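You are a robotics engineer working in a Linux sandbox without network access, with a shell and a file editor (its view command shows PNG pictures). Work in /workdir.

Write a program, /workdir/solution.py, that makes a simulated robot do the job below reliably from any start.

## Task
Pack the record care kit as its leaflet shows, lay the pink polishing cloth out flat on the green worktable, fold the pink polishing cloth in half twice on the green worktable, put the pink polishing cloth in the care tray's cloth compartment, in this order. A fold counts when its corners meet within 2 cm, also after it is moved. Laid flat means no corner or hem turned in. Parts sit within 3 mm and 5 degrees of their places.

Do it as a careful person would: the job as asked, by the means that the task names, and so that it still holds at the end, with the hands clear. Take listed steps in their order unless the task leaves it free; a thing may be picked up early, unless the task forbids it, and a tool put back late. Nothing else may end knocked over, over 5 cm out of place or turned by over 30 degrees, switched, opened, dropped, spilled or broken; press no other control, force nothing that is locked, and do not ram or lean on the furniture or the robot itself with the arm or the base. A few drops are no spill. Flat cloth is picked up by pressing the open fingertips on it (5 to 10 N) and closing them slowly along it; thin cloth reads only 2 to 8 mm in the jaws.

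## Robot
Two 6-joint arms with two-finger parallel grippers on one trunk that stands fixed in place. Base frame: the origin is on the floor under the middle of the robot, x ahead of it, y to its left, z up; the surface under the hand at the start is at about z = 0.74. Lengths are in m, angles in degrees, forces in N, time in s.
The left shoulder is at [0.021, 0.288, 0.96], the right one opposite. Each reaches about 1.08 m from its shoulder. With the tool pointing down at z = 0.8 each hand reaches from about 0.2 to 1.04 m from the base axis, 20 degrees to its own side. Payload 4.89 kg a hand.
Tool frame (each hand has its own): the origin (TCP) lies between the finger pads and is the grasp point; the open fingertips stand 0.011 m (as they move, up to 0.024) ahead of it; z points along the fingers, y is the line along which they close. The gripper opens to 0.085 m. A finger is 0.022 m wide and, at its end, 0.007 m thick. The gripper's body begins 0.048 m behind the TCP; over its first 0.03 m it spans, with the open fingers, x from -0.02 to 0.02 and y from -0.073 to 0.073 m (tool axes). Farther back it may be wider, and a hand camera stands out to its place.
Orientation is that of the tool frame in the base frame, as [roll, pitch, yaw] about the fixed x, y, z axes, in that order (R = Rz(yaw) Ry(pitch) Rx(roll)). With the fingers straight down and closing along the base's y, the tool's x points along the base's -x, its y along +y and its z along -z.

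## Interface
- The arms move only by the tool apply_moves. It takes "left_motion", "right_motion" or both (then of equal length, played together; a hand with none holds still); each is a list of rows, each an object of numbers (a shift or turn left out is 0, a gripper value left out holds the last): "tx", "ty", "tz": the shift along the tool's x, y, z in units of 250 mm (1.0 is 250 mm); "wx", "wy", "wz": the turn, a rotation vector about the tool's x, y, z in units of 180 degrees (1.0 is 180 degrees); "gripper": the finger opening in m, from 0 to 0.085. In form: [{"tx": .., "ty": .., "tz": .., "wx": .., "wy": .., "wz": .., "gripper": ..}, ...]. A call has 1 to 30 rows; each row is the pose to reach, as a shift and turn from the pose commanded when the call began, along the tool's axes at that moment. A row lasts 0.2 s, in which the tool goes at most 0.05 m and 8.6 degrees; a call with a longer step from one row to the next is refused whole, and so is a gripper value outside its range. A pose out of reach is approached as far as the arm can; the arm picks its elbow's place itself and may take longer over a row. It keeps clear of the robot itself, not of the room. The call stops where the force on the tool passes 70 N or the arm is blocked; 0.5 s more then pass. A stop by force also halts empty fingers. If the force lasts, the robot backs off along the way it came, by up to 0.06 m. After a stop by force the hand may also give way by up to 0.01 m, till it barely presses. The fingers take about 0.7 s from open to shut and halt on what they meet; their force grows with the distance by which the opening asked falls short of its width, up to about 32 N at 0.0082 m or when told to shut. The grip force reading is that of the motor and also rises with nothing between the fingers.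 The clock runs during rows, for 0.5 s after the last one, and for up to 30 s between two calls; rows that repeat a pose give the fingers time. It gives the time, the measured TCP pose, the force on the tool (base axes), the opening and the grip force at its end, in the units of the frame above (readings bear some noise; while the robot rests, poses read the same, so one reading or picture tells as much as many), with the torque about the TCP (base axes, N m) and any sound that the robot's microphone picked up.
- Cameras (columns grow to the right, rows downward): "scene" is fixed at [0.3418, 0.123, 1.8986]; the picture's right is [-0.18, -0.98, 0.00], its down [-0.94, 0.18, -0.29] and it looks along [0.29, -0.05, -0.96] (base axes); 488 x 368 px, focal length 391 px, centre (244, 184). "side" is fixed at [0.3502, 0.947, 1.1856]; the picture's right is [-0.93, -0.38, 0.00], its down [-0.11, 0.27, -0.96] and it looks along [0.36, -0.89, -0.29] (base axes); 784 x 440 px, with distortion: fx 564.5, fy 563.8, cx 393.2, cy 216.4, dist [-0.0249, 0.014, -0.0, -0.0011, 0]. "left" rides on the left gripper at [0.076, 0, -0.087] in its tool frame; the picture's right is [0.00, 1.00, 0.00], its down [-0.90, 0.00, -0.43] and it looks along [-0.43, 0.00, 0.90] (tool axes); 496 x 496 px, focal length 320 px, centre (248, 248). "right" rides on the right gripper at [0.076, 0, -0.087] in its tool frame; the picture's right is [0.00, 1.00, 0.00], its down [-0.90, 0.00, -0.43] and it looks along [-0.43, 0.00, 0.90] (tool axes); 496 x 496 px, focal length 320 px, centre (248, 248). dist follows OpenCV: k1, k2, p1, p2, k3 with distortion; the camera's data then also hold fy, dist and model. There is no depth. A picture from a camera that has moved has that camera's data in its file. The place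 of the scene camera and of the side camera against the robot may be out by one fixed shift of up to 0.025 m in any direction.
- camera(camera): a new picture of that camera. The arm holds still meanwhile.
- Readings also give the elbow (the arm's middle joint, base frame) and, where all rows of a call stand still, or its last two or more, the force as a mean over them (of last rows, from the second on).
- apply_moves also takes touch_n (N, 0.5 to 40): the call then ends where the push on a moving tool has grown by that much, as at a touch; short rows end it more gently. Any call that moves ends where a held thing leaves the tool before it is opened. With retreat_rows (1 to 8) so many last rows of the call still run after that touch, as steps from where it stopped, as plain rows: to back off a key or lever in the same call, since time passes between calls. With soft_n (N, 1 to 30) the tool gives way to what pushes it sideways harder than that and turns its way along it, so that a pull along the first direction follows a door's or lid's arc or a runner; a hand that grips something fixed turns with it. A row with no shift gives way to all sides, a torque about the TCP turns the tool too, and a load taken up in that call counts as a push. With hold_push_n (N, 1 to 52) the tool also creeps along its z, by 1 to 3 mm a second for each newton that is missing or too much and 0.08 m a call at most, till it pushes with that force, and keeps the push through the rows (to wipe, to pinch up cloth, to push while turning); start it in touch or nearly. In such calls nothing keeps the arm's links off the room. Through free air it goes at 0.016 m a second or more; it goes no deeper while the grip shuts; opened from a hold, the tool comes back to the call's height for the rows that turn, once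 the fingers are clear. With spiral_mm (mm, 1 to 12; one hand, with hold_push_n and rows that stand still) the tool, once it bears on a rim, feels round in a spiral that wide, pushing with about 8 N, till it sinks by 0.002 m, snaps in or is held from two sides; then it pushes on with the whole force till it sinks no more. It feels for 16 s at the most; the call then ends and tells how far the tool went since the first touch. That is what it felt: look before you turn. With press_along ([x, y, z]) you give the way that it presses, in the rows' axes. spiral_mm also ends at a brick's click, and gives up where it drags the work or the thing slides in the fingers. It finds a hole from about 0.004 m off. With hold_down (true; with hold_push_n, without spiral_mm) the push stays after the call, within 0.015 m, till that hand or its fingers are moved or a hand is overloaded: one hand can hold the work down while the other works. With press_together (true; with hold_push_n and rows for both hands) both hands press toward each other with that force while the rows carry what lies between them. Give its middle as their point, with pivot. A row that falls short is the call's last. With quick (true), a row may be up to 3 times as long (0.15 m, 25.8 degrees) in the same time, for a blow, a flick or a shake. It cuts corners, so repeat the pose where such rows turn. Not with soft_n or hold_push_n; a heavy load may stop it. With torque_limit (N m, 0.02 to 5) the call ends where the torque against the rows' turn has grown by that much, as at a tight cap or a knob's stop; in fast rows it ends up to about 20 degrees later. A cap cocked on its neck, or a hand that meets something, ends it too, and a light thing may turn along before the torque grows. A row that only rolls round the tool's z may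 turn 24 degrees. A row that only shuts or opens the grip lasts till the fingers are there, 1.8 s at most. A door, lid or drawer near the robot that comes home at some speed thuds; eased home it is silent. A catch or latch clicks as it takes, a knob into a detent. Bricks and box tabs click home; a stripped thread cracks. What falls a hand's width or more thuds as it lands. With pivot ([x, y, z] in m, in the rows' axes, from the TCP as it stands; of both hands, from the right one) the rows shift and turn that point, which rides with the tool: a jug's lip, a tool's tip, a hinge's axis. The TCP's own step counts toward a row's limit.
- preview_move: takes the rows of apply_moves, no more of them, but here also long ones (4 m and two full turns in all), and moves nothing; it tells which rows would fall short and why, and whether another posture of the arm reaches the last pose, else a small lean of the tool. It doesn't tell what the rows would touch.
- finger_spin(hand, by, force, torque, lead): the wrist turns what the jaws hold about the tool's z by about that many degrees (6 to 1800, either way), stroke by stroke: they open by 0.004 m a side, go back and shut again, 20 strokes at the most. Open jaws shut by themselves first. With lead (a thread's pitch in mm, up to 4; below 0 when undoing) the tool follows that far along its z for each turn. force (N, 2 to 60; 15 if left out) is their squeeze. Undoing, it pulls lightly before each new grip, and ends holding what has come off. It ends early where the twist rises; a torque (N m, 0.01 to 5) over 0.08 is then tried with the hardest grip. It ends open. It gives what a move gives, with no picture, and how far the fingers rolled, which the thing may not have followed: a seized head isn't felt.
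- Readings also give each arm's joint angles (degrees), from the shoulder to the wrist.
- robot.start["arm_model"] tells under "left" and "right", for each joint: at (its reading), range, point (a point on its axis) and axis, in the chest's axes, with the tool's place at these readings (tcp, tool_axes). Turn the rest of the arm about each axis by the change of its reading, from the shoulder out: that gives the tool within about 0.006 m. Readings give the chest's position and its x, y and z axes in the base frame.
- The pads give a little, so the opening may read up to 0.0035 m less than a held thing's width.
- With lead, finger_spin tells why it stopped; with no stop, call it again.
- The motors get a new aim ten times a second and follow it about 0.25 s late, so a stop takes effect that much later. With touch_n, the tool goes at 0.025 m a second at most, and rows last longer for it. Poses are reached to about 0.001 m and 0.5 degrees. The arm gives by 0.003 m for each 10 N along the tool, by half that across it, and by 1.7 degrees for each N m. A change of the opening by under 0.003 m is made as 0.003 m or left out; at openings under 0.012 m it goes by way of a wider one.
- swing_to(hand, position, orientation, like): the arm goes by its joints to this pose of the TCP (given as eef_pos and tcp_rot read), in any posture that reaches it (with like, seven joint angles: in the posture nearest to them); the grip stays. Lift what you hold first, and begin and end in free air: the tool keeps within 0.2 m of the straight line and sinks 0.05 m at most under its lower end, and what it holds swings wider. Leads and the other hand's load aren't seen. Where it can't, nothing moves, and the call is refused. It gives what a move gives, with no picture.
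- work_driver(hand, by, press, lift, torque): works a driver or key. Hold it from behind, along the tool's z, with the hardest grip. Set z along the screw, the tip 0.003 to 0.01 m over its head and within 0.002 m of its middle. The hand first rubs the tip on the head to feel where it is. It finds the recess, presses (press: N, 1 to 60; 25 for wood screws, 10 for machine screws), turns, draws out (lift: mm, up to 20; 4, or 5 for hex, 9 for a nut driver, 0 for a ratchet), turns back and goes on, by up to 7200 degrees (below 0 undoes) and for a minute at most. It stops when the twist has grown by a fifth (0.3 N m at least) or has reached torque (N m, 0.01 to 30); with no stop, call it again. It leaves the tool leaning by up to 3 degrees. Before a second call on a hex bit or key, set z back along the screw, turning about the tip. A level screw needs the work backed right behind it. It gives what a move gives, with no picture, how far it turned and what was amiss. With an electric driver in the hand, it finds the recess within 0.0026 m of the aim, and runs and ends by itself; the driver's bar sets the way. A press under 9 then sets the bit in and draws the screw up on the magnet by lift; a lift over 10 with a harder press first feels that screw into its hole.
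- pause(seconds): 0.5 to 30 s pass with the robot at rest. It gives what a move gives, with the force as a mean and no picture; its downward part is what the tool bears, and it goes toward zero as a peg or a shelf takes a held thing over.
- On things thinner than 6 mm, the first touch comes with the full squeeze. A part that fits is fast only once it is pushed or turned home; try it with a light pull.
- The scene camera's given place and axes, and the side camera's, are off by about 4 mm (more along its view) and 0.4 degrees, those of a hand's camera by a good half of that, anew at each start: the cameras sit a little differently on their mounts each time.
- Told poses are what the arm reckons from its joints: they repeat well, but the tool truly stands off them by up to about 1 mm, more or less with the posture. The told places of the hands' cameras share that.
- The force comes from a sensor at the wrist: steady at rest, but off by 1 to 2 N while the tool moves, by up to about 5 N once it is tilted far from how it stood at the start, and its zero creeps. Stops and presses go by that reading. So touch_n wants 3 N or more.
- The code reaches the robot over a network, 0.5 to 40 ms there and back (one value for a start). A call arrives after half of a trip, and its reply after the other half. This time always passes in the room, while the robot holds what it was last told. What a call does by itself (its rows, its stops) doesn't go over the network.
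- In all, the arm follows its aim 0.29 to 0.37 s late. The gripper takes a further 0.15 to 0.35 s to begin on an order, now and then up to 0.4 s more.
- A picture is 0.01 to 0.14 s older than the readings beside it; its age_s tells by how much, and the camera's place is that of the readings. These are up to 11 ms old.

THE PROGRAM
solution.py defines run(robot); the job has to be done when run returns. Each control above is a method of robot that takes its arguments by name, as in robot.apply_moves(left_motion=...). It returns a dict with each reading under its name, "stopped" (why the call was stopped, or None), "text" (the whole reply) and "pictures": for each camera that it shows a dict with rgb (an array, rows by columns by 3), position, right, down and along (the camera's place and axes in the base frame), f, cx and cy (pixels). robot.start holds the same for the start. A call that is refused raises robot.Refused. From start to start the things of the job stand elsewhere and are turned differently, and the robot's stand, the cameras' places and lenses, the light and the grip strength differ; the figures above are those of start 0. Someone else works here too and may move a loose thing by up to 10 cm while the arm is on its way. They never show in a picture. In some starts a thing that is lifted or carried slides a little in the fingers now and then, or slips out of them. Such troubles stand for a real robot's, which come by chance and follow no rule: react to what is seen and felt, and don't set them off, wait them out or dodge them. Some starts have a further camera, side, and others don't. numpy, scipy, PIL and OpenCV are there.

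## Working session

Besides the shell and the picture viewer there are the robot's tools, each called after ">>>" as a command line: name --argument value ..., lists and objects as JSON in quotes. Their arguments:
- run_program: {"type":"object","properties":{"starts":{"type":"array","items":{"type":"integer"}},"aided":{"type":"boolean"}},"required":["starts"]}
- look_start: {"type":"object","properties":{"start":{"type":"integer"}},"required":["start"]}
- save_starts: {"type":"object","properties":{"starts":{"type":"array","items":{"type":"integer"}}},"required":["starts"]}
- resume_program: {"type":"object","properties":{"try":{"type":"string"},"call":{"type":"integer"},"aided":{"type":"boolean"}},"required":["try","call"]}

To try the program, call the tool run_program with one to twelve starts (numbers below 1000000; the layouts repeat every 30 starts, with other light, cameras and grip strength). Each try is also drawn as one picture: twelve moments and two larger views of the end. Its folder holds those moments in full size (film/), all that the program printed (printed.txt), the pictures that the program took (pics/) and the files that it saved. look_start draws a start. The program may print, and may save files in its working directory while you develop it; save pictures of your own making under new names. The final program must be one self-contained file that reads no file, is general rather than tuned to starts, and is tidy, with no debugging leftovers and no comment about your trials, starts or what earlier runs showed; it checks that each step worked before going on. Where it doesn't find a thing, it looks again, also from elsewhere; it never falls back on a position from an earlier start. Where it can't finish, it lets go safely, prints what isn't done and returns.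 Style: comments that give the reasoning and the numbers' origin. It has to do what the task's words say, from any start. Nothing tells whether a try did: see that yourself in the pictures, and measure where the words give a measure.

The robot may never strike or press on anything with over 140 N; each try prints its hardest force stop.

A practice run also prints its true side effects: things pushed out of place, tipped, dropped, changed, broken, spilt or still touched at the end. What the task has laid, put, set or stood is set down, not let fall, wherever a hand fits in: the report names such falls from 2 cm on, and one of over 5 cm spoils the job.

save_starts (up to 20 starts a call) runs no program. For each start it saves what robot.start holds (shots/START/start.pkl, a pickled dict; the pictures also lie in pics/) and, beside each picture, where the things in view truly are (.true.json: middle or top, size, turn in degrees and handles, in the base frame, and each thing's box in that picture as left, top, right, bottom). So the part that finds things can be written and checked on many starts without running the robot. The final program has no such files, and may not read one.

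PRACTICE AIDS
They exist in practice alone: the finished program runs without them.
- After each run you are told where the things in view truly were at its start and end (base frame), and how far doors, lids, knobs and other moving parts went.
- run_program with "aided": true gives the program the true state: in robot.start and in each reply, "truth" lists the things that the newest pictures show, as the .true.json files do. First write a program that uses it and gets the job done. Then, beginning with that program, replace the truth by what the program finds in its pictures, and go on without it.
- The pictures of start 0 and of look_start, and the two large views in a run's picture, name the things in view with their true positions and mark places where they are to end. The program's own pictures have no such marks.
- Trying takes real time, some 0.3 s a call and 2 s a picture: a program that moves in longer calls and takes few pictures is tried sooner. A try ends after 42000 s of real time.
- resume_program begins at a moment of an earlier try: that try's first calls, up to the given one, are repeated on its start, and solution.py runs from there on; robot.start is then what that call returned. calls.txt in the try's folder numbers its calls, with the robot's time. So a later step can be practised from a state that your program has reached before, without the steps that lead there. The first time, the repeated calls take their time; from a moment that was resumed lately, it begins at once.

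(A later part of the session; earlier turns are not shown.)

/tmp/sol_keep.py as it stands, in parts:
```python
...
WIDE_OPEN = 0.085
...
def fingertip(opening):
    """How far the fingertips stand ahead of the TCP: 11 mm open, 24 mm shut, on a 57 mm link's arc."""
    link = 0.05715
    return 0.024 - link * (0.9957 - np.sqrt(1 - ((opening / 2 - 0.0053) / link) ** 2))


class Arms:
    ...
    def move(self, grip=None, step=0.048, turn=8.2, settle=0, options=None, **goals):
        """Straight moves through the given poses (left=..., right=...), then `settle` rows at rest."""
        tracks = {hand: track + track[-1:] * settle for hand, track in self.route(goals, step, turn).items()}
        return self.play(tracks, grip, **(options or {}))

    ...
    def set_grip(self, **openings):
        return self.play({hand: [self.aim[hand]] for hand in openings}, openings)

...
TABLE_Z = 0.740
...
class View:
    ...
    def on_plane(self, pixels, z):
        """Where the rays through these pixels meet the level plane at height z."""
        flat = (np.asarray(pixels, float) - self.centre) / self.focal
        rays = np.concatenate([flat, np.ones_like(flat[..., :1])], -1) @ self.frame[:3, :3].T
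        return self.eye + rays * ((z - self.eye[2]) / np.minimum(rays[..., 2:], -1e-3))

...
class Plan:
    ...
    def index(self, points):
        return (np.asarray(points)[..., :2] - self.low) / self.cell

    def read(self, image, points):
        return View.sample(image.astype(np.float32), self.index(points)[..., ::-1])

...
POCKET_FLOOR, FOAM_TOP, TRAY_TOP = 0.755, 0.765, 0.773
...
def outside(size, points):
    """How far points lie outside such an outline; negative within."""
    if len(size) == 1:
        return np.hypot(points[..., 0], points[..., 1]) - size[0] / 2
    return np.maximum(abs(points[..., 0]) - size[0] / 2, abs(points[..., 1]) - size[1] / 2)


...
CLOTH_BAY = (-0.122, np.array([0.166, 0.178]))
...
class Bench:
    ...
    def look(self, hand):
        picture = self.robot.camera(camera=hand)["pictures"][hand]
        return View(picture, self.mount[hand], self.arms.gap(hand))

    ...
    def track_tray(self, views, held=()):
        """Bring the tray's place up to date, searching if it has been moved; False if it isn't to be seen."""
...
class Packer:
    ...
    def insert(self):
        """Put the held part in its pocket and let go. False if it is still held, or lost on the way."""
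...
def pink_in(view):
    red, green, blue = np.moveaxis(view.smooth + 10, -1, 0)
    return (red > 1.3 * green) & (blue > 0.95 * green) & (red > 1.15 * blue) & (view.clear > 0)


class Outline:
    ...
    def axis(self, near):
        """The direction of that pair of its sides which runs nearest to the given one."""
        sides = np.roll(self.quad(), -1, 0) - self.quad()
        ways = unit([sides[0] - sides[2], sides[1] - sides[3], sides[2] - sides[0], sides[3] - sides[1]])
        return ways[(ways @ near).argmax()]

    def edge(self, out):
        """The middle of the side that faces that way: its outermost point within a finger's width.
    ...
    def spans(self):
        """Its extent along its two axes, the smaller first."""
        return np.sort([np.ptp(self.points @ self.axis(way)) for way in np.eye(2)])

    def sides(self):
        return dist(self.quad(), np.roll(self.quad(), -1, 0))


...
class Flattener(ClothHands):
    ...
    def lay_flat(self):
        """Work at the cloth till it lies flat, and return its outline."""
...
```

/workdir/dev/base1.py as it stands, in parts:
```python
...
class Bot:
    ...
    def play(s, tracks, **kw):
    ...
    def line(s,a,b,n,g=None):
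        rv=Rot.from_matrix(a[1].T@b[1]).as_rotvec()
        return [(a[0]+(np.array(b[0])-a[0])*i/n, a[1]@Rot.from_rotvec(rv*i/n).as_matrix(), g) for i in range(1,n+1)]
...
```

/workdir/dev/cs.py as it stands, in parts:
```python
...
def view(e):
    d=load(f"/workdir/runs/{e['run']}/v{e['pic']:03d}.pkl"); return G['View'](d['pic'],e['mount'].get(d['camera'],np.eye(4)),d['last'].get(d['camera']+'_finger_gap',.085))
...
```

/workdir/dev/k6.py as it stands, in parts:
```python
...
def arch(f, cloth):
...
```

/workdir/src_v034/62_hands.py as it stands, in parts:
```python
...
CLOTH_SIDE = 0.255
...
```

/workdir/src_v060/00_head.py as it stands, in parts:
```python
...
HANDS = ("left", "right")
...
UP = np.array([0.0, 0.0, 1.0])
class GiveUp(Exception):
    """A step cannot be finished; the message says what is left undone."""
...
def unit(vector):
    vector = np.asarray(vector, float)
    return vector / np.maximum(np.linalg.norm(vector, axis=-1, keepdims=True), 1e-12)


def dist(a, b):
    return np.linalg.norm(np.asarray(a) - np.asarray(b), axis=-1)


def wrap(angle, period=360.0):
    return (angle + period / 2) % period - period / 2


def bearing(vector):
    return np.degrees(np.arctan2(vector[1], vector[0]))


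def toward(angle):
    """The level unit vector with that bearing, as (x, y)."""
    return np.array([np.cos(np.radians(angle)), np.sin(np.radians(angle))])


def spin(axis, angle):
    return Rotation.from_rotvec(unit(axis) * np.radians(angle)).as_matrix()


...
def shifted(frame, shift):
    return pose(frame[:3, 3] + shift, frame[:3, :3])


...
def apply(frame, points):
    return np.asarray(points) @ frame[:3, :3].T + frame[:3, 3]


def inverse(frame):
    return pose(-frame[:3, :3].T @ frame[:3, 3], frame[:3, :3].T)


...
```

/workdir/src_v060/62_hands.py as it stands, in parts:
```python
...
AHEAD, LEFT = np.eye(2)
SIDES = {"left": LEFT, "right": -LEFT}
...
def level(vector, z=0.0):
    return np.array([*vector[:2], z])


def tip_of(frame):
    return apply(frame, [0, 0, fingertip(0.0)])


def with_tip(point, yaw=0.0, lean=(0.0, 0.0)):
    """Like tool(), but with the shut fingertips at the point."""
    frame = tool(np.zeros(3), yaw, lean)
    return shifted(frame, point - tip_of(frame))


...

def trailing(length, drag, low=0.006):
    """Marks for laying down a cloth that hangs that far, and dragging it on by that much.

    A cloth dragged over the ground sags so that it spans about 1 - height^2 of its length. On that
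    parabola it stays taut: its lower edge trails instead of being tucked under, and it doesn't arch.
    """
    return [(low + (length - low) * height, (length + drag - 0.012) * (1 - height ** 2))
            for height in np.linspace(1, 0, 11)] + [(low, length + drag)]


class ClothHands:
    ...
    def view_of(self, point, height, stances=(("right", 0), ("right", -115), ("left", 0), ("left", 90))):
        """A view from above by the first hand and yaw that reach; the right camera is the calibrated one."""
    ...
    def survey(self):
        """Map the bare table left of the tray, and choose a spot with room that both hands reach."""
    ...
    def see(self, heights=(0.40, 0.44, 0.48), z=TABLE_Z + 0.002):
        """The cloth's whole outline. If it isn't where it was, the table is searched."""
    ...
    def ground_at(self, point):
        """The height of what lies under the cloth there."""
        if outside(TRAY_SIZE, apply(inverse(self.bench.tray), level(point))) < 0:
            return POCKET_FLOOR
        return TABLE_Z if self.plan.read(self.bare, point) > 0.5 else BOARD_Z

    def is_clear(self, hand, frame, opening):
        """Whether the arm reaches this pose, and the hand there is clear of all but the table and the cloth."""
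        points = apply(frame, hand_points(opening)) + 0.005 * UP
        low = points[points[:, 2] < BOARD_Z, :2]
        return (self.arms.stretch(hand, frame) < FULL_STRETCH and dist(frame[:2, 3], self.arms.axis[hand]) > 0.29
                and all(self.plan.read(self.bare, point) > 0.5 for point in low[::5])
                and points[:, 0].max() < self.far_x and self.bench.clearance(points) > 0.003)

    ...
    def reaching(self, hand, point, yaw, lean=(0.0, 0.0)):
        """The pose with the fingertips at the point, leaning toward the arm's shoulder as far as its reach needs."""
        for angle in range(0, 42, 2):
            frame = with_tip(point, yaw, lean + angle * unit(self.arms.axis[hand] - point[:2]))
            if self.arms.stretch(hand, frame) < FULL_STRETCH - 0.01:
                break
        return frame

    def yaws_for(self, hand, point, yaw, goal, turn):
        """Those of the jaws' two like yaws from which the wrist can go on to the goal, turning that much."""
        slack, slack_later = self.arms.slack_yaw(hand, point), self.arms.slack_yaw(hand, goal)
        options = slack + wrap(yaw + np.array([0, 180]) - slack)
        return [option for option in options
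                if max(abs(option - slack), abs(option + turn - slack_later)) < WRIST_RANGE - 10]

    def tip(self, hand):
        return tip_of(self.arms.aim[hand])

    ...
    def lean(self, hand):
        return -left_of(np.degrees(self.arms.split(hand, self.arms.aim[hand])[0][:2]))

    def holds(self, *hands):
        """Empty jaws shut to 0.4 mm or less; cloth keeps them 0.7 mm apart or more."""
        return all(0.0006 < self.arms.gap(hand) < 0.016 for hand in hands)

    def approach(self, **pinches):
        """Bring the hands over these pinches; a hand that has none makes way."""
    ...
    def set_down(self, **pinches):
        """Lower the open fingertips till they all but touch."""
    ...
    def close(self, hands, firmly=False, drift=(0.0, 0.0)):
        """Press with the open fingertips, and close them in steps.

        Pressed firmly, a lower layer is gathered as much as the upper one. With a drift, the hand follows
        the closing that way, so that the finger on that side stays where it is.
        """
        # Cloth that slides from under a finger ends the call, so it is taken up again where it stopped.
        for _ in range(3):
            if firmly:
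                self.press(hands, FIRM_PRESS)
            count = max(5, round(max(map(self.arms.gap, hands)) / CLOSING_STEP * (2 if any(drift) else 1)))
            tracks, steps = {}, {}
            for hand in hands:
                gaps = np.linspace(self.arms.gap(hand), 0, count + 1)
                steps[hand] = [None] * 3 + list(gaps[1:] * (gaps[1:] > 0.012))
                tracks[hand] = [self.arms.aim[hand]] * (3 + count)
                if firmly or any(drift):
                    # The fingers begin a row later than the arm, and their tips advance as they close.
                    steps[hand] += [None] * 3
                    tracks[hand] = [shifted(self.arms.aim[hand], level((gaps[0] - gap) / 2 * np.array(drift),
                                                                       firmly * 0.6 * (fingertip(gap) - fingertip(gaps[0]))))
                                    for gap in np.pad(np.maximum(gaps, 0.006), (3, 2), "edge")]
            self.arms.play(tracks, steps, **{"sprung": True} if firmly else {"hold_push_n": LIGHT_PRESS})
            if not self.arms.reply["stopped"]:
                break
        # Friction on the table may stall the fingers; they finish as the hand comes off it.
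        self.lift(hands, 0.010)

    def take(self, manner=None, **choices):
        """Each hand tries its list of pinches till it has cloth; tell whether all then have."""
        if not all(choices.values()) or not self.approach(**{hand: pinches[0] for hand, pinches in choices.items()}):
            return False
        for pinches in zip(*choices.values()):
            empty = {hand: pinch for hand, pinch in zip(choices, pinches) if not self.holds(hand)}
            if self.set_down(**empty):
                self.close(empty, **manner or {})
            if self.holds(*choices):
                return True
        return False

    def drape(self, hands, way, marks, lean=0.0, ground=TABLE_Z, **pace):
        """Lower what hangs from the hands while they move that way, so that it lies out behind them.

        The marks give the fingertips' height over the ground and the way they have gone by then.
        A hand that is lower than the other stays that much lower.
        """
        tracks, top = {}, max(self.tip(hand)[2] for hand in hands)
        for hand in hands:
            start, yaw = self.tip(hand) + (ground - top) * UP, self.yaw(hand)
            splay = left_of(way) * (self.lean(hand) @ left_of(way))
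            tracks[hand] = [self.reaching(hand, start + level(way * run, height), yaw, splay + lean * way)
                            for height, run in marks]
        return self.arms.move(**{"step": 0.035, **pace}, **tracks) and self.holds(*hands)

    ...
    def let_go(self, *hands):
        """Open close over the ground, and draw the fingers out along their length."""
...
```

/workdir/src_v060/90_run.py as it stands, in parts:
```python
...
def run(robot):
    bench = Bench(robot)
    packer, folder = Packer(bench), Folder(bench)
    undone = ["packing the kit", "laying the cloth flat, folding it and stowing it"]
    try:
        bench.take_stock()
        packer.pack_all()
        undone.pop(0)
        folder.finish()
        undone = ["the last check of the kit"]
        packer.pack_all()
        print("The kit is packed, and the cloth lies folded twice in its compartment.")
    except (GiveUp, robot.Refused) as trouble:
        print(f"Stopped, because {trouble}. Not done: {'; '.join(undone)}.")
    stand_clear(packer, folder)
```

```bash
cd /workdir; cat src/18_colour.py src/20_view.py src/25_kit.py src/44_search.py
```

```text
# ------------------------------------------------------------------------------------------------
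# Colours
# ------------------------------------------------------------------------------------------------

# Each surface's usual RGB; the spread of log(R/G), log(B/G) and log brightness; and the correlation
# of the first two. Sampled from hand-camera pictures in varied light, shade and glare.
COLOURS = {
    "table": ((117, 136, 114), (0.04, 0.05, 0.22), -0.7),
    "board": ((168, 148, 123), (0.04, 0.05, 0.22), -0.8),
    "wood": ((160, 117, 78), (0.04, 0.07, 0.25), -0.8),
    "foam": ((78, 73, 71), (0.04, 0.05, 0.18), -0.8),
    "pink": ((135, 60, 80), (0.12, 0.08, 0.35), 0.5),
    "green": ((54, 98, 56), (0.16, 0.09, 0.30), -0.1),
    "lime": ((186, 201, 74), (0.05, 0.16, 0.20), 0.2),
    "walnut": ((100, 72, 57), (0.06, 0.06, 0.32), -0.7),
    "velvet": ((50, 30, 30), (0.12, 0.08, 0.35), 0.0),
    "purple": ((105, 70, 135), (0.12, 0.23, 0.38), 0.8),
    "black": ((40, 36, 34), (0.05, 0.08, 0.35), -0.7),
    "display": ((146, 145, 121), (0.04, 0.05, 0.26), -0.7),
    "silver": ((135, 128, 130), (0.05, 0.10, 0.45), -0.5),
    "red": ((156, 65, 58), (0.30, 0.08, 0.50), 0.3),
    "yellow": ((152, 120, 34), (0.05, 0.16, 0.22), -0.4),
    "orange": ((160, 82, 34), (0.09, 0.20, 0.28), -0.8),
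    "blue": ((42, 71, 131), (0.11, 0.12, 0.25), -0.8),
    "brass": ((128, 90, 32), (0.08, 0.17, 0.36), -0.7),
    "white": ((181, 175, 173), (0.05, 0.06, 0.25), -0.6),
    "label": ((130, 127, 120), (0.06, 0.07, 0.28), -0.6),
}
COLOUR_NAMES = list(COLOURS)
GROUNDS = ("table", "board", "wood", "foam")


def colour_odds():
    """For each RGB (6 bits a channel) and surface: the chance that it is that one and not the ground."""
    def features(rgb):
        red, green, blue = np.log(np.asarray(rgb, np.float32) + 10).T
        return np.stack([red - green, blue - green, (red + green + blue) / 3], -1)

    grid = features(np.indices((64, 64, 64)).reshape(3, -1).T * 4 + 2)
    density = {}
    for name, (rgb, spread, correlation) in COLOURS.items():
        a, b, light = ((grid - features(rgb)) / spread).T
        away = (a * a - 2 * correlation * a * b + b * b) / (1 - correlation ** 2) + light ** 2
        # Student's t with 6 degrees of freedom: glare and shade make long tails.
        density[name] = 0.07 * (1 + away / 6) ** -4.5 / (np.prod(spread) * np.sqrt(1 - correlation ** 2))
    # The constant stands for anything else. Parts mostly stand on the table or the board.
    any_ground = sum(density[name] for name in GROUNDS) + 0.2
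    usual_ground = density["table"] + density["board"] + 0.3 * density["wood"] + 0.1 * density["foam"] + 0.1
    return np.column_stack([density[name] / (any_ground if name in GROUNDS else usual_ground + density[name])
                            for name in COLOURS]).astype(np.float32)


ODDS = colour_odds()


# ------------------------------------------------------------------------------------------------
# Pictures
# ------------------------------------------------------------------------------------------------

GAMMA = 2.2
TABLE_Z = 0.740
BOARD_Z = 0.749                     # the work board under the tray is 9 mm thick
CAMERA_IN_TOOL = pose([0.076, 0.0, -0.087],
                      np.column_stack([[0, 1, 0], unit([-0.903, 0, -0.43]), unit([-0.43, 0, 0.903])]))


def hand_blocks(opening):
    """The gripper as convex blocks in its tool frame, each given by its eight corners.

    Pad and body sizes are those of the data sheet; the links between them thicken outward.
    """
    half, tip = opening / 2, fingertip(opening)
    knuckle = max(half + 0.031, 0.064)
    stations = [(tip, 0.011, half, half + 0.007), (tip - 0.018, 0.011, half, half + 0.009),
                (tip - 0.040, 0.015, half, half + 0.020), (-0.048, 0.020, 0.004, knuckle)]
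    blocks = [[(x * width, side * y, z) for z, width, inner, outer in pair for x in (-1, 1) for y in (inner, outer)]
              for side in (-1, 1) for pair in zip(stations, stations[1:])]
    for xs, y, zs in (((-0.020, 0.020), knuckle, (-0.048, -0.078)), ((-0.040, 0.040), 0.060, (-0.078, -0.16))):
        blocks.append([(x, side * y, z) for z in zs for x in xs for side in (-1, 1)])
    return np.array(blocks)


class View:
    """A picture with its camera. `mount` corrects the told place of a hand camera."""

    def __init__(self, picture, mount=np.eye(4), opening=None):
        self.rgb = picture["rgb"].astype(np.float32)
        self.told = pose(picture["position"], np.column_stack([picture[k] for k in ("right", "down", "along")]))
        self.told[:3, :3] = Rotation.from_matrix(self.told[:3, :3]).as_matrix()
        self.frame = self.told @ mount
        self.focal = picture["f"]
        self.centre = np.array([picture["cx"], picture["cy"]]) - 0.5
        self.clear = np.ones(self.rgb.shape[:2], np.float32)
        if opening is not None:
            for block in hand_blocks(opening)[:-1]:
                self.hide(apply(self.told @ inverse(CAMERA_IN_TOOL), block), margin=9)
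        self.smooth = cv2.GaussianBlur(self.rgb, (0, 0), 1.0)
        self.light = cv2.GaussianBlur((self.rgb / 255) ** GAMMA, (0, 0), 0.8)
        self.code = ((self.smooth.astype(np.int32) >> 2) @ [4096, 64, 1]).astype(np.int32)

    def odds(self, name):
        return ODDS[self.code, COLOUR_NAMES.index(name)]

    def odds_at(self, pixels, colours):
        """The odds of these colours (by index) at these pixels; zero where the view is blocked."""
        column, row = np.moveaxis(np.clip(np.rint(pixels).astype(int), 0, len(self.code) - 1), -1, 0)
        return ODDS[self.code[row, column], colours] * self.sees(pixels)

    def grain(self):
        """Edge directions as doubled-angle vectors, of length 1 on a clear edge: sharp, and spread out."""
        across, down = (cv2.Sobel(self.smooth, -1, *order) / 8 for order in ((1, 0), (0, 1)))
        field = np.dstack([(across ** 2 - down ** 2).mean(2), (2 * across * down).mean(2)])
        strength = np.linalg.norm(field, axis=2, keepdims=True)
        field /= strength + 0.5 * cv2.GaussianBlur(strength, (0, 0), 3.0)[..., None] + 3.0 ** 2
        return field, cv2.GaussianBlur(field, (0, 0), 1.5)

    @property
    def eye(self):
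        return self.frame[:3, 3]

    def project(self, points, frame=None):
        frame = self.frame if frame is None else frame
        local = (np.asarray(points) - frame[:3, 3]) @ frame[:3, :3]
        return local[..., :2] / np.maximum(local[..., 2:], 1e-3) * self.focal + self.centre

    def on_plane(self, pixels, z):
        """Where the rays through these pixels meet the level plane at height z."""
        flat = (np.asarray(pixels, float) - self.centre) / self.focal
        rays = np.concatenate([flat, np.ones_like(flat[..., :1])], -1) @ self.frame[:3, :3].T
        return self.eye + rays * ((z - self.eye[2]) / np.minimum(rays[..., 2:], -1e-3))

    def hide(self, points, margin=3):
        """Mark the outline of something convex as blocking the view."""
        hull = cv2.convexHull(np.clip(self.project(points), -5000, 5000).astype(np.int32))
        cv2.fillConvexPoly(self.clear, hull, 0.0)
        cv2.polylines(self.clear, [hull], True, 0.0, 2 * margin)

    @staticmethod
    def sample(image, pixels):
        """Bilinear values of an image at an array of pixels; zero outside it."""
        flat = np.asarray(pixels, np.float32).reshape(-1, 2)
        padded = np.resize(flat, (len(flat) // 1024 + 1, 1024, 2)) if len(flat) else np.zeros((1, 1, 2), np.float32)
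        values = cv2.remap(image, padded, None, cv2.INTER_LINEAR)
        return values.reshape(-1, *image.shape[2:])[:len(flat)].reshape(np.shape(pixels)[:-1] + image.shape[2:])

    def sees(self, pixels):
        return self.sample(self.clear, pixels) > 0.99

    def normals(self, points, tangents):
        """Pixels of points on edges, and the edges' normals in the picture."""
        pixels = self.project(points)
        along = unit(self.project(points + 1e-4 * tangents) - pixels)
        return pixels, along[:, ::-1] * [1, -1]

    def find_edges(self, pixels, normals, reach, strength):
        """Search along each normal for the nearest strong step.

        strength turns the colour steps (point, offset, rgb) into numbers. Returns the pixels found
        and a weight for each, from 0 (nothing there) to 1.
        """
        offsets = np.arange(-reach - 1, reach + 1.01, 0.5)
        line = pixels[:, None] + normals[:, None] * offsets[:, None]
        # The lens blurs light, not grey levels, so steps are found in linear light and then scaled back.
        light = self.sample(self.light, line)
        steps = strength((light[:, 2:] - light[:, :-2]) * 255 / GAMMA
                         / (light.mean(1, keepdims=True) + 0.005) ** (1 - 1 / GAMMA))
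        offsets = offsets[2:-2]
        before, middle, after = steps[:, :-2], steps[:, 1:-1], steps[:, 2:]
        peaks = np.where((middle >= before) & (middle > after), np.maximum(middle, 0), 0)
        best = np.argmax(np.sqrt(peaks) * np.exp(-0.5 * (offsets / (0.8 * reach)) ** 2), axis=1)
        a, b, c, height = (values[np.arange(len(best)), best] for values in (before, middle, after, peaks))
        found = offsets[best] + 0.25 * (a - c) / np.minimum(a - 2 * b + c, -1e-6) * (height > 0)
        weight = height ** 2 / (height ** 2 + 5.0 ** 2)     # grain makes steps of 1 or 2 grey levels
        return pixels + normals * found[:, None], weight * self.sees(line[:, 0]) * self.sees(line[:, -1])


def robust_step(residuals, size, weights, scale, stiffness=0.0):
    """The change of `size` numbers that best cancels residuals(change); those beyond `scale` count little."""
    base = residuals(np.zeros(size))
    slope = np.column_stack([(residuals(1e-5 * axis) - base) / 1e-5 for axis in np.eye(size)])
    change = np.zeros(size)
    for _ in range(4):
        trust = weights / (1 + ((base + slope @ change) / scale) ** 2)
        change = -np.linalg.solve(slope.T @ (slope * trust[:, None]) + np.eye(size) * (stiffness + 1e-3),
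                                  slope.T @ (trust * base))
    return change


class Plan:
    """A level grid on the table, for pictures straightened to a view from above."""

    def __init__(self, low, high, cell):
        self.low, self.cell = np.array(low, float), cell
        self.shape = tuple(np.ceil((np.array(high) - self.low) / cell).astype(int))
        self.points = self.place(np.moveaxis(np.indices(self.shape), 0, -1))

    def place(self, index):
        return self.low + np.asarray(index) * self.cell

    def index(self, points):
        return (np.asarray(points)[..., :2] - self.low) / self.cell

    def read(self, image, points):
        return View.sample(image.astype(np.float32), self.index(points)[..., ::-1])

    def straighten(self, view, image, z):
        """The image as it falls on the plane at height z, and where the view covers that plane."""
        pixels = view.project(np.dstack([self.points, np.full(self.shape, z)]))
        return view.sample(image, pixels), view.sees(pixels)


# ------------------------------------------------------------------------------------------------
# The kit
# ------------------------------------------------------------------------------------------------

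# Heights in the tray. Its frame has z = 0 on the room's floor, and x along it toward the pockets.
POCKET_FLOOR, FOAM_TOP, TRAY_TOP = 0.755, 0.765, 0.773
POCKET_DEPTH = FOAM_TOP - POCKET_FLOOR
TRAY_SIZE = np.array([0.420, 0.190])
POCKET_PLAY = 0.002                 # a pocket is this much wider than its part


def outline(size, spacing):
    """Points round a circle (size: diameter) or a rectangle (length, width), and their outward normals."""
    if len(size) == 1:
        outward = toward(np.linspace(0, 360, max(6, round(np.pi * size[0] / spacing)), endpoint=False)).T
        return outward * size[0] / 2, outward
    points, normals = [], []
    for outward in np.array([[1.0, 0], [0, 1], [-1, 0], [0, -1]]):
        count = max(2, round(abs(outward[::-1] @ size) / spacing))
        points.append((outward / 2 + outward[::-1] * ((np.arange(count)[:, None] + 0.5) / count - 0.5)) * size)
        normals.append(np.tile(outward, (count, 1)))
    return np.vstack(points), np.vstack(normals)


def outside(size, points):
    """How far points lie outside such an outline; negative within."""
    if len(size) == 1:
        return np.hypot(points[..., 0], points[..., 1]) - size[0] / 2
    return np.maximum(abs(points[..., 0]) - size[0] / 2, abs(points[..., 1]) - size[1] / 2)


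def block_distance(across, above):
    """Distance from an upright block, given how far a point lies outside its outline and its height range."""
    return np.hypot(np.maximum(across, 0), np.maximum(above, 0)) + np.minimum(np.maximum(across, above), 0)


# ------------------------------------------------------------------------------------------------
# Finding the parts
# ------------------------------------------------------------------------------------------------

# True sightings score from 1.1 (the mirror-bright weight in shade) to 2.3, chance matches up to about 1.
SURE, DOUBTFUL = 1.6, 0.8


def likeness(part, frame, views, shifts=np.zeros((1, 3)), sharp=True):
    """How well the views show the part there, for each shift; about 2 for a true sighting.

    Its colours count up to 1 and its edges a little more. Its own colour all round it counts against.
    """
    total, cover = 0.0, 0.0
    for view in views:
        eye = apply(inverse(frame), view.eye)
        points, colours, facing = (values[::1 if sharp else 3] for values in part.skin_from(eye))
        pixels = view.project(apply(frame, points) + shifts[:, None])
        weight = facing / np.bincount(colours, facing)[colours] ** 0.6      # small marks tell much
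        total = total + view.odds_at(pixels, colours) @ weight / weight.sum()
        cover = cover + view.sees(pixels) @ facing / facing.sum()

        points, ways = (values[::1 if sharp else 2] for values in part.edges_from(eye))
        drawn, normal = view.normals(apply(frame, points), ways @ frame[:3, :3].T)
        pixels = view.project(apply(frame, points) + shifts[:, None])
        doubled = np.column_stack([normal[:, 0] ** 2 - normal[:, 1] ** 2, 2 * normal[:, 0] * normal[:, 1]])
        edges = (view.sample(view.grain[0 if sharp else 1], pixels) * doubled).sum(-1) * view.sees(pixels)

        outward = toward(np.arange(0, 360, 20))
        around = pixels[:, (drawn @ outward).argmax(0)] + 5 * outward.T
        total = total + 2 * edges.mean(1) - view.odds_at(around, part.main_colour).mean(1)
    return total / np.maximum(cover, 0.7)


def resting(part, place, rotation, ground):
    """The part's frame with its middle over that place and its lowest point on the ground."""
    middle = UP * part.height / 2
    rise = -((part.edge - middle) @ rotation[2]).min()
    return pose(np.array([*place[:2], ground + rise]) - rotation @ middle, rotation)


def attitudes(part, tumbled):
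    """Ways in which the part may rest: standing, and if `tumbled` lying or upside down."""
    headings = [spin(UP, yaw) for yaw in np.arange(0, 360, 15.0)]
    distinct = headings[:1] if part.round else headings if part.marks else headings[:12]
    if not tumbled:
        return distinct
    sides = [spin([0, 1, 0], 90)] if part.round else [spin([1, 0, 0], 90)]
    if not part.round and part.size[0] < 2 * part.height:       # a stubby box may stand on end too
        sides.append(spin([0, 1, 0], 90))
    return ([heading @ side for side in sides for heading in headings]
            + [heading @ spin([1, 0, 0], 180) for heading in distinct[:12]])


def square_of_shifts(span, step):
    steps = np.arange(-span, span + step / 2, step)
    return np.array([(x, y, 0) for x in steps for y in steps])


def slide(part, frames, views, shifts):
    """Each frame at its best shift, as (score, frame), best first."""
    results = []
    for frame in frames:
        scores = likeness(part, frame, views, shifts, sharp=False)
        results.append((scores.max(), shifted(frame, shifts[scores.argmax()])))
    return sorted(results, key=lambda result: -result[0])


def plausible_score(part, frame, views, grounds):
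    """Likeness, less a toll for floating, sinking or leaning."""
    lowest = apply(frame, part.edge)[:, 2].min()
    astray = max(min(grounds) - 0.002 - lowest, lowest - max(grounds) - 0.002, 0)
    tilt = angle_between(frame[:3, 2], UP)
    toll = np.interp(tilt, [0, 0.1, 40, 70, 110, 150], [0, 0.12, 0.12, 0.2, 0.2, 0.5])
    return likeness(part, frame, views)[0] - 20 * astray - toll


def fit_part(part, frames, views, grounds):
    """The best pose near one of these frames, as (score, frame). A part may lean on an edge, so tilts are tried too."""
    nearby = square_of_shifts(0.006, 0.002)
    ranked = slide(part, frames, views, nearby)[:3]
    middle, rotation = part.middle(ranked[0][1]), ranked[0][1][:3, :3]
    standing = angle_between(rotation[:, 2], UP) < 45
    level = swing(rotation[:, 2], UP) @ rotation
    if standing:
        leaning = [resting(part, middle, spin([*toward(heading), 0], tilt) @ level, min(grounds))
                   for tilt in ((13, 26) if part.radius < 0.025 else (14,)) for heading in range(0, 360, 30)]
        ranked += slide(part, leaning, views, nearby)[:3]
    fits = [refine(part, frame, views, reaches=(4, 3, 2, 2)) for _, frame in ranked]
    if standing:
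        # Set square on a ground, as most parts stand, it has fewer unknowns and is found more exactly.
        best = max(fits, key=lambda frame: likeness(part, frame, views)[0])
        fits = [frame for frame in fits if angle_between(frame[:3, 2], UP) > 5]
        for ground in grounds:
            frames = [resting(part, middle, level, ground),
                      resting(part, part.middle(best), swing(best[:3, 2], UP) @ best[:3, :3], ground)]
            fits += [refine(part, frame, views, (0, 1, 5), (4, 3, 2, 2))
                     for _, frame in slide(part, frames, views, 1.5 * nearby)]
    return max(((plausible_score(part, frame, views, grounds), frame) for frame in fits), key=lambda fit: fit[0])


def colour_peaks(part, views, plan, allowed, count):
    """Spots of about the part's size that have its colours. Glare may spoil a view, so the best one counts too."""
    names = {name for name in part.colours if name not in ("white", "label", "velvet")}
    names = names - {"black"} if len(names) > 1 else names
    width = part.size.min() / plan.cell
    heats = []
    for view in views:
        image, seen = plan.straighten(view, np.max([view.odds(name) for name in names], 0), BOARD_Z + 0.02)
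        image = image * seen * allowed
        heats.append(cv2.GaussianBlur(image, (0, 0), 0.3 * width) - cv2.GaussianBlur(image, (0, 0), 1.2 * width))
    heat = np.sort(heats, axis=0)[-2:].mean(0) * allowed
    peaks = []
    while len(peaks) < count and heat.max() > 0.05:
        peaks.append((heat.max(), plan.place(np.unravel_index(heat.argmax(), plan.shape))))
        heat[dist(plan.points, peaks[-1][1]) < part.radius + 0.012] = 0
    return [place for _, place in peaks]


def grounds_at(place, tray):
    """The heights on which something may rest there."""
    beyond = outside(TRAY_SIZE, apply(inverse(tray), [*place[:2], 0]))
    return (TABLE_Z, BOARD_Z) if beyond > 0.01 else (BOARD_Z, POCKET_FLOOR, FOAM_TOP, TRAY_TOP)


def table_outline(views, plan):
    """Where the table top is: the hull of everything green that lies at its height."""
    green = np.zeros(plan.shape, bool)
    for view in views:
        image, seen = plan.straighten(view, view.odds("table"), TABLE_Z)
        green |= ndimage.binary_opening(seen & (image > 0.7), iterations=3)
    mask = np.zeros(plan.shape, np.uint8)
    if green.any():
        cv2.fillConvexPoly(mask, cv2.convexHull(np.argwhere(green)[:, ::-1].astype(np.int32)), 1)
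    return mask > 0


def fit_at(part, place, views, tray):
    """The best pose of the part near that place, as (score, frame); tumbled ones only if need be."""
    grounds = grounds_at(place, tray)
    shifts = square_of_shifts(0.012 + 0.25 * max(part.height, part.size.max()), 0.003)
    fits = []
    for tumbled in (False, True):
        frames = [resting(part, place, rotation, np.mean(grounds)) for rotation in attitudes(part, tumbled)]
        fits.append(fit_part(part, [frame for _, frame in slide(part, frames, views, shifts)[:3]], views, grounds))
        if fits[-1][0] > SURE:
            break
    return max(fits, key=lambda fit: fit[0])


def search_parts(parts, views, tray, known, on_tray=False, hints=()):
    """Look for these parts at the hinted places, then all over the views.

    Two parts can't share a place, so the best fits go first.
    """
    plan = Plan(*WORK_AREA, 0.003)
    points = np.dstack([plan.points, np.full(plan.shape, BOARD_Z + 0.02)])
    allowed = table_outline(views, plan) & (on_tray | (outside(TRAY_SIZE, apply(inverse(tray), points)) > 0.003))

    def occupy(part, frame):
        near = dist(points, frame[:3, 3]) < 0.1
        allowed[near] &= part.distance(apply(inverse(frame), points[near])) > 0.004

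    for other, frame in known.items():
        occupy(other, frame)
    sightings = []
    # Grey, black and brown are also the colours of glare and shade, so those parts come last.
    for part in sorted(parts, key=lambda part: {"velvet": 1, "silver": 2, "black": 3}.get(part.colours[0], 0)):
        for place in [*hints, *colour_peaks(part, views, plan, allowed, 4)]:
            score, frame = fit_at(part, place, views, tray)
            sightings.append((score, part, frame))
            if score > SURE:
                occupy(part, frame)
                break
    found = {}
    for score, part, frame in sorted(sightings, key=lambda sighting: -sighting[0]):
        free = all(dist(other.middle(there), part.middle(frame)) > 0.35 * (part.size.min() + other.size.min())
                   for other, there in {**known, **found}.items())
        if score > DOUBTFUL and part not in found and free:
            found[part] = frame
    return found
```

```bash
cd /workdir; cp -r src src_v070; python - <<'EOF'
import re
p='src/62_hands.py'; s=open(p).read()
old=s[s.index('    def take(self, manner=None, **choices):'):s.index('    def drape(')]
new='''    def take(self, drift=(0.0, 0.0), **choices):
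        """Each hand tries its list of pinches till it has cloth; tell whether all then have."""
        if not all(choices.values()) or not self.approach(**{hand: pinches[0] for hand, pinches in choices.items()}):
            return False
        for pinches in zip(*choices.values()):
            empty = {hand: pinch for hand, pinch in zip(choices, pinches) if not self.holds(hand)}
            if self.set_down(**empty):
                self.close(empty, drift=drift)
            if self.holds(*choices):
                return True
        return False

'''
s=s.replace(old,new); open(p,'w').write(s)

p='src/66_fold.py'; s=open(p).read()
head='''# ------------------------------------------------------------------------------------------------
# Folding the cloth
# ------------------------------------------------------------------------------------------------

FOLD_OPENINGS = (0.046, 0.054, 0.040)   # narrower jaws raise no pleat, much wider ones a flat-topped one
STRIP_HEADING = 15                      # nearer to straight ahead, the two wrists would meet
HALF_HANG = 0.113                       # how far half the cloth hangs below the fingertips, less the pleat
LEAD = 30                               # the hands' lean into the way they go as they lay a fold down
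SPLAY = 8                               # the right hand's lean away from the left one, for the wrists' room
ARCH_OPENING = 0.075                    # the arch is some 60 mm wide at its foot
ARCH_FLANK = 0.050                      # what those jaws gather of each half, with what has risen before
ARCH_CREST = ARCH_FLANK - 0.018         # the right fingertips, 18 mm below the crest, stand so much higher


def lies_folded(cloth, length, tolerance):
    """Whether the outline is that of a neat fold, half the cloth's side wide and that long.

    A fold's bulge and the blur add some 5 mm to each span; layers that miss each other add their offset.
    """
    excess = cloth.spans() - [CLOTH_SIDE / 2, length]
    return (excess.min() > -0.015 and excess.max() < tolerance and cloth.sides().min() > CLOTH_SIDE / 2 - 0.018
            and cloth.area > 0.9 * length * CLOTH_SIDE / 2)


def hem_ends(view, near, out):
    """The two ends of the strip's side that faces that way, seen from a hand just over it; or None."""
    pixels = np.argwhere(ndimage.binary_opening(pink_in(view)))[:, ::-1]
    points = view.on_plane(pixels, TABLE_Z + 0.003)[:, :2] - near
    points = points[dist(points, 0) < 0.17]
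    along, outward = points @ left_of(out), points @ out
    # The side's middle rises with the arch, so its place is taken where it still lies on the table.
    bands = [outward[abs(along - at) < 0.008] for at in (-0.055, 0.055)]
    if not all(map(len, bands)):
        return None
    side = near + out * np.mean([band.max() for band in bands])
    return np.array([side + left_of(out) * along[np.argmax(outward + sign * along)] for sign in (-1, 1)])


class Folder(Flattener):
    """Folds the flat cloth twice.

    Each time it is lifted by the line of the fold to be. Its halves then hang alike, so their corners meet
    without being aimed at. They flare by some 25 mm, which the hands' lead and a drag over the table take
    out of the half that comes to lie underneath.
    """

    def fold_once(self, cloth):
        """Double the cloth from the middles of its side hems, into a strip that points at the robot."""
        outs = {hand: cloth.axis(side) for hand, side in SIDES.items()}
        heading = bearing(outs["left"])
        points = {hand: cloth.edge(out) - 0.010 * out for hand, out in outs.items()}
        if self.take(**{hand: self.pinches(hand, heading, [(points[hand], opening) for opening in FOLD_OPENINGS])
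                        for hand in HANDS}):
            self.lay_strip(heading)
        self.let_go(*HANDS)

    def lay_strip(self, heading, drag=0.075):
        """Lift the held middle line, turn it from that heading to the strip's, and lay it down."""
        tips, way = np.array([self.tip(hand)[:2] for hand in HANDS]), toward(STRIP_HEADING - 90)
        middle, end = tips.mean(0), self.spot + 0.05 * way
        start, tracks = end - (HALF_HANG + drag) * way, {hand: [] for hand in HANDS}
        for (hand, side), share in itertools.product(SIDES.items(), np.linspace(0, 1, 6)):
            turn = share * (STRIP_HEADING - heading)
            point = middle + share * (start - middle) + side[1] * dist(*tips) / 2 * toward(heading + turn)
            tracks[hand].append(self.reaching(hand, level(point, TABLE_Z + HALF_HANG + 0.022),
                                              self.yaw(hand) + turn, self.lean(hand) + share * LEAD * way))
        self.place = end - 0.06 * way
        if self.arms.move(step=0.03, settle=2, **tracks):
            self.drape(HANDS, way, trailing(HALF_HANG, drag), LEAD)

    def fold_twice(self, cloth):
        """Double the strip, whose fold lies on the right and whose two hems lie on the left.

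        Nothing ties those hems together, and a pinch there often misses the lower one. So the right hand
        pinches the fold and tips it up, which arches both layers, and the left jaws clamp that arch.
        """
        out = cloth.axis(LEFT)
        fold, hems = cloth.edge(-out) + 0.010 * out, cloth.edge(out) - 0.004 * out
        foot, apart = self.raise_arch(fold, hems, out), dist(fold, hems) - 0.002
        if foot is not None and self.clamp_arch(foot, out, apart):
            self.lay_arch(out, apart)
        self.let_go(*HANDS)

    def raise_arch(self, fold, hems, out):
        """Pinch the strip at the fold and tip it up; returns where the hems' middle has gone, or None."""
        roll = (4 - SPLAY) * out
        right = self.pinches("right", bearing(out), [(fold, FOLD_OPENINGS[0])], roll)
        left = self.pinches("left", bearing(out) - 180, [(hems + 0.012 * out, WIDE_OPEN)])
        if not (left and right and self.approach(left=left[0], right=right[0])):
            return None
        # The strip may have been moved since it was seen.
        before = hem_ends(self.bench.look("left"), hems, out)
        if before is None or dist(before.mean(0), hems) > 0.016 or not self.set_down(right=right[0]):
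            return None
        self.close(["right"], firmly=True)
        tipped = with_tip(level(fold, TABLE_Z + 0.034), self.yaw("right"), roll - 18 * out)
        if not (self.holds("right") and self.arms.move(step=0.008, turn=5, settle=1, right=tipped)):
            return None
        # An arch that reaches the hems draws their ends together by some 30 mm.
        after = hem_ends(self.bench.look("left"), hems, out)
        if after is None or dist(*before) - dist(*after) < 0.008:
            return None
        return hems + after.mean(0) - before.mean(0)

    def clamp_arch(self, foot, out, apart):
        """Shut the left jaws on the arch's flanks, while the right hand rises with its crest.

        The fingertips stay 8 mm over the table. Pressing on it, they would drag the upper layer alone.
        """
        arms = self.arms
        left = self.pinches("left", bearing(out) - 180, [(foot, ARCH_OPENING)])
        if not (left and arms.move(left=shifted(left[0].frame, 0.07 * UP), grip={"left": ARCH_OPENING})
                and arms.move(left=shifted(left[0].frame, 0.008 * UP), step=0.02, settle=1)):
            return False
        crest = with_tip(level(foot - apart * out, TABLE_Z + 0.014 + ARCH_CREST), self.yaw("right"),
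                         -(SPLAY + 10) * out)
        gaps = np.linspace(arms.gap("left"), 0, 7)
        tracks = {"left": [shifted(arms.aim["left"], (fingertip(gap) - fingertip(gaps[0])) * UP)
                           for gap in np.pad(np.maximum(gaps, 0.006), (1, 2), "edge")],
                  "right": [arms.aim["right"]] * 2 + arms.line("right", arms.aim["right"], crest, 6) + [crest] * 2}
        if not arms.play(tracks, {"left": [None, *closing(gaps), None, None, None]}, sprung=True):
            arms.move(right=crest, grip={"left": 0.0}, settle=3)
        arms.set_grip(left=0.0)
        return self.holds(*HANDS)

    def lay_arch(self, out, apart, drag=0.07):
        """Lift the clamped strip clear of the table, and lay it down with the new fold toward the robot."""
        arms, way, hang = self.arms, left_of(out), CLOTH_SIDE / 2 - ARCH_FLANK
        yaws, lead = {hand: self.yaw(hand) for hand in HANDS}, LEAD + 3

        def right_at(point, crest_lean, lean):
            crest = ARCH_CREST * spin(level(left_of(way)), crest_lean) @ UP
            return self.reaching("right", point - level(apart * out) + crest, yaws["right"], lean * way - SPLAY * out)

        def carry(marks, lean, step):
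            points = [level(point, TABLE_Z + height) for point, height in marks]
            return arms.move(left=[self.reaching("left", point, yaws["left"], lean * way) for point in points],
                             right=[right_at(point, lean, lean) for point in points], step=step, settle=1)

        end = self.spot + (0.075 - ARCH_CREST) * way + apart / 2 * out
        start = end - (hang + drag) * way
        marks = [(start + run * way, height) for height, run in trailing(hang, drag, 0.008)[::2]] + [(end, 0.008)]
        if not (carry([(self.tip("left"), hang + 0.015)], 0, 0.025) and carry([(start, hang + 0.02)], lead, 0.03)
                and carry(marks, lead, 0.03)):
            return
        self.place = end - 0.06 * out
        # The left hand leaves sideways. The right one then leads the crest over and down, lest it fall back.
        arms.set_grip(left=0.022)
        arms.move(step=0.02, left=[shifted(arms.aim["left"], level(run * out, rise))
                                   for run, rise in ((0.035, 0.004), (0.07, 0.04))])
        arms.move(step=0.015, right=[right_at(level(end + run * way, TABLE_Z + 0.006), angle, lead)
                                     for angle, run in ((60, 0.002), (90, 0.006))])

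    def fold(self, cloth, slack):
        """Fold the flat cloth twice; returns its outline, or None if a fold isn't neat."""
        for step, length, z, tolerance in ((self.fold_once, CLOTH_SIDE, 0.002, 0.014),
                                           (self.fold_twice, CLOTH_SIDE / 2, 0.004, 0.012)):
            before = cloth.area
            for _ in range(3):
                step(cloth)
                cloth = self.see((0.34, 0.42, 0.48), TABLE_Z + z)
                if cloth.area < 0.95 * before:      # else the hands missed it, and it lies as it did
                    break
            if not lies_folded(cloth, length, tolerance + slack):
                return None
        return cloth


'''
open(p,'w').write(head)

open('src/68_stow.py','w').write('''# ------------------------------------------------------------------------------------------------
# Stowing the cloth
# ------------------------------------------------------------------------------------------------

EDGE_PINCH = (0.006, 0.040)             # depth and opening; a bigger bite draws the top layer off the others
STOW_REACH = 0.043                      # the held place ends this far beyond the compartment's middle
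RUN_UP = 0.17                           # from this far before that middle the cloth is drawn straight in
# The fingertips' way from the compartment's middle, and their height.
OVER_THE_RIM = ((-0.15, TRAY_TOP + 0.022), (-0.10, TRAY_TOP + 0.029), (-0.03, TRAY_TOP + 0.022),
                (0.015, TRAY_TOP), (STOW_REACH, POCKET_FLOOR + 0.006))
FOLD_TRIES = 8


class Stower(Folder):
    """Draws the folded cloth into the tray."""

    @property
    def bay(self):
        return apply(self.bench.tray, [CLOTH_BAY[0], 0, 0])[:2]

    def find_tray(self):
        self.bench.track_tray([self.view_of(self.bench.tray[:2, 3], 0.36)])

    def way_in(self):
        """Points on the table that the cloth is drawn past, and the way along which it then enters the tray."""
        to_foam = unit(self.bench.tray[:2, 3] - self.bay)
        if to_foam @ LEFT < 0:
            return [self.bay - RUN_UP * to_foam], to_foam
        # The compartment is at the tray's other end. The cloth goes along behind the tray, and a little
        # too far, since what trails cuts the corner.
        way = left_of(to_foam)
        return [self.bay - (RUN_UP + 0.02) * way + ahead * to_foam for ahead in (0.46, -0.24)], way

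    def plan_stowing(self, edge, out, way):
        """A hand that can take the cloth at this edge and end in the compartment, its pinch and its yaw."""
        turn, end = wrap(bearing(way) - bearing(out)), self.bay + STOW_REACH * way
        for hand in ("right", "left"):
            for yaw in self.yaws_for(hand, edge, bearing(out) + 90, end, turn):
                # The hand leans so that one finger stands on the table and the other on the four layers.
                pinches = self.pinches(hand, yaw, [(edge - EDGE_PINCH[0] * out, EDGE_PINCH[1])], 5 * out)
                released = with_tip(level(end + 0.012 * way, POCKET_FLOOR + 0.006), yaw + turn)
                if pinches and self.is_clear(hand, released, 0.030):
                    return hand, pinches, yaw
        raise GiveUp("no hand gets from the folded cloth to its compartment")

    def stow(self, cloth):
        """Take the folded cloth by its second fold, which wraps all its layers, and draw it over the rim.

        Its loose corners stay on the ground, one on the other; hanging free they would part.
        """
        out = cloth.axis(-AHEAD)
        points, way = self.way_in()
        hand, pinches, yaw = self.plan_stowing(cloth.edge(out), out, way)
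        if self.take(drift=-out, **{hand: pinches}):
            held = self.tip(hand)[:2]
            legs = list(zip([held] + points, points))
            turns = [np.clip(wrap(bearing(goal - start) - bearing(out)), -60, 120) for start, goal in legs]
            # It is first turned on the spot, so that it is never pushed.
            radius = dist(held, cloth.middle)
            path = [self.reaching(hand, level(held + radius * (toward(bearing(out) + turn) - out), TABLE_Z + 0.02),
                                  yaw + turn) for turn in np.linspace(0, turns[0], 5)[1:]]
            legs[0] = tip_of(path[-1])[:2], points[0]
            path += [self.reaching(hand, level(start + share * (goal - start), TABLE_Z + 0.035), yaw + turn)
                     for (start, goal), turn in zip(legs, turns) for share in (0.3, 0.7)]
            yaw += wrap(bearing(way) - bearing(out))
            path += [self.reaching(hand, level(self.bay + run * way, z), yaw) for run, z in OVER_THE_RIM]
            if (self.arms.move(step=0.022, **{hand: path[:-3]})
                    and self.arms.move(step=0.018, settle=1, **{hand: path[-3:]})):
                # The hand moves on as it opens, so that the rear finger doesn't push the upper layer back.
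                self.arms.play({hand: [shifted(self.arms.aim[hand], level(run * way))
                                       for run in (0, 0.004, 0.008, 0.012, 0.012)]},
                               {hand: [0.016, 0.023, 0.030, None, None]})
                self.place = self.bay
        self.let_go(hand)

    def put_away(self, cloth, slack):
        """Stow the folded cloth, and tell whether it then lies in its compartment, still folded."""
        for _ in range(3):
            self.find_tray()
            self.stow(cloth)
            cloth = self.see((0.30, 0.40), POCKET_FLOOR + 0.004)
            if self.ground_at(cloth.middle) > TABLE_Z:
                break
            cloth = self.see((0.34, 0.42), TABLE_Z + 0.004)
            if not lies_folded(cloth, CLOTH_SIDE / 2, 0.012 + slack):
                return False
        self.find_tray()
        points = apply(inverse(self.bench.tray), np.insert(cloth.points, 2, 0, axis=1)) - [CLOTH_BAY[0], 0, 0]
        # Laying it down leaves a wave or two in it, so its outline is less even than on the table.
        excess = cloth.spans() - CLOTH_SIDE / 2
        return outside(CLOTH_BAY[1], points).max() < 0.002 and excess.min() > -0.020 and excess.max() < 0.0135 + slack

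    def finish(self):
        """Lay flat, fold and stow; whatever goes amiss on the way, the cloth is laid flat again."""
        self.survey()
        for attempt in range(FOLD_TRIES):
            # Handling stretches the cloth and leaves creases in it, so later tries are allowed a little more.
            slack = 0.0005 * attempt
            cloth = self.fold(self.lay_flat(), slack)
            if cloth and self.put_away(cloth, slack):
                return
        raise GiveUp("the cloth does not lie neatly folded in its compartment")


''')
p='src/62_hands.py'; s=open(p).read()
s=s.replace('''def trailing(length''','''def closing(gaps):
    """The openings to ask for, to pass through these gaps; one under 12 mm would go by way of a wider one."""
    return list(gaps[1:] * (gaps[1:] > 0.012))


def trailing(length''')
s=s.replace("[None] * 3 + list(gaps[1:] * (gaps[1:] > 0.012))","[None] * 3 + closing(gaps)")
open(p,'w').write(s)
p='src/90_run.py'; s=open(p).read()
s=s.replace('Folder(bench)','Stower(bench)'); open(p,'w').write(s)
EOF
grep -n "manner\|{\"drift\|{\"firmly" src/*.py; python -c "
import numpy as np
exec(open('src/00_head.py').read())
def left_of(v): return np.array([-v[1],v[0]])
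way=np.array([-1.,0]); print(spin([*left_of(way),0],33)@UP)"; cat dev/base0.py dev/base1.py | head -80; ls runs/056_start181 runs/061_start110 | head -30
```

```text
[-0.54463904  0.          0.83867057]
import time, pickle
import numpy as np, cv2
from scipy.spatial.transform import Rotation as Rot

def rpy(a): return Rot.from_euler('xyz', a, degrees=True).as_matrix()
def Rz(d): return Rot.from_euler('z', d, degrees=True).as_matrix()
def Ry(d): return Rot.from_euler('y', d, degrees=True).as_matrix()
def Rx(d): return Rot.from_euler('x', d, degrees=True).as_matrix()
DOWN = np.diag([-1., 1., -1.])
class Bot:
    def __init__(s, robot):
        s.r = robot; s.last = robot.start
    def pose(s, h):
        return np.array(s.last[h+'_eef_pos']), rpy(s.last[h+'_tcp_rot'])
    def path(s, h, p, R, step=0.045, turn=8.0):
        p0, R0 = s.pose(h)
        p = p0 if p is None else np.array(p, float); R = R0 if R is None else R
        rv = Rot.from_matrix(R0.T @ R).as_rotvec()
        n = max(1, int(np.ceil(max(np.linalg.norm(p-p0)/step, np.degrees(np.linalg.norm(rv))/turn))))
        return p0, R0, p, rv, n
    def go(s, step=0.045, grip=None, **kw):
        hands = {h: kw.pop(h) for h in ('left','right') if h in kw}
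        while True:
            P = {h: s.path(h, *hands[h], step=step) for h in hands}
            n = max(v[4] for v in P.values()); args = {}
            for h,(p0,R0,p,rv,_) in P.items():
                rows=[]
                for i in range(1, min(n,30)+1):
                    t = R0.T @ (p-p0) * i/n / .25; w = rv*i/n/np.pi
                    row = dict(tx=t[0],ty=t[1],tz=t[2],wx=w[0],wy=w[1],wz=w[2])
                    if grip is not None: row['gripper']=grip
                    rows.append({k:float(v) for k,v in row.items()})
                args[h+'_motion']=rows
            t0=time.time()
            s.last = s.r.apply_moves(**args, **kw)
            print('go', n, 'rows; real %.1f'%(time.time()-t0), 't', s.last['time'], s.last['stopped'], {h:(s.last[h+'_eef_pos'], s.last[h+'_tcp_rot'],s.last[h+'_ft_force'],s.last[h+'_finger_gap']) for h in hands}, list(s.last.get('pictures',{})))
            if n<=30 or s.last['stopped']: return s.last
    def pic(s, cam, name=None):
        t0=time.time()
        r = s.r.camera(camera=cam)
        print('pic', cam, 'real %.1f'%(time.time()-t0), r.get('time'))
        if name: pickle.dump(r, open(name+'.pkl','wb'))
        return r['pictures'][cam]
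import time, pickle
import numpy as np, cv2
from scipy.spatial.transform import Rotation as Rot
np.set_printoptions(precision=4, suppress=True, linewidth=200)
def rpy(a): return Rot.from_euler('xyz', a, degrees=True).as_matrix()
def Rz(d): return Rot.from_euler('z', d, degrees=True).as_matrix()
def Ry(d): return Rot.from_euler('y', d, degrees=True).as_matrix()
def Rx(d): return Rot.from_euler('x', d, degrees=True).as_matrix()
DOWN = np.diag([-1., 1., -1.])
TZ=0.74
_log=open('log.txt','w',buffering=1)
def log(*a): print(*a,file=_log)
def tip(g):
    return 0.024-0.05715*(np.cos(np.radians(5.3))-np.sqrt(1-((g/2-0.0053)/0.05715)**2))
class Bot:
    def __init__(s, robot):
        s.r = robot; s.last = robot.start; s.truth={}
        if 'left_eef_pos' not in s.last: s.last=robot.pause(seconds=0.5)
        s.cmd={h:s.pose(h) for h in('left','right')}; s.note(robot.start); s.n=0
    def note(s,r):
        for t in r.get('truth',[]) or []: s.truth[t['name']]=t
    def pose(s, h):
        return np.array(s.last[h+'_eef_pos']), rpy(s.last[h+'_tcp_rot'])
    def play(s, tracks, **kw):
        # tracks: hand -> list of (p,R,grip)
        n=max(len(t) for t in tracks.values())
        tracks={h:list(t)+[t[-1]]*(n-len(t)) for h,t in tracks.items()}
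        for i0 in range(0,n,30):
            args={}
            for h,t in tracks.items():
                p0,R0=s.cmd[h]; rows=[]
                for p,R,g in t[i0:i0+30]:
                    d=R0.T@(np.array(p)-p0)/.25; w=Rot.from_matrix(R0.T@R).as_rotvec()/np.pi
                    row=dict(tx=d[0],ty=d[1],tz=d[2],wx=w[0],wy=w[1],wz=w[2])
                    if g is not None: row['gripper']=g
                    rows.append({k:float(v) for k,v in row.items()})
                args[h+'_motion']=rows
runs/056_start181:
calls.txt
film.png
log.txt
mount.pkl
printed.txt
solution.py
v001.pkl
v002.pkl
v003.pkl
v004.pkl
v005.pkl
v006.pkl
v007.pkl
v008.pkl
v009.pkl
v010.pkl
v011.pkl
v012.pkl
v013.pkl
v014.pkl
v015.pkl
v016.pkl
v017.pkl
v018.pkl
v019.pkl
v020.pkl
v021.pkl
v022.pkl
v023.pkl
```

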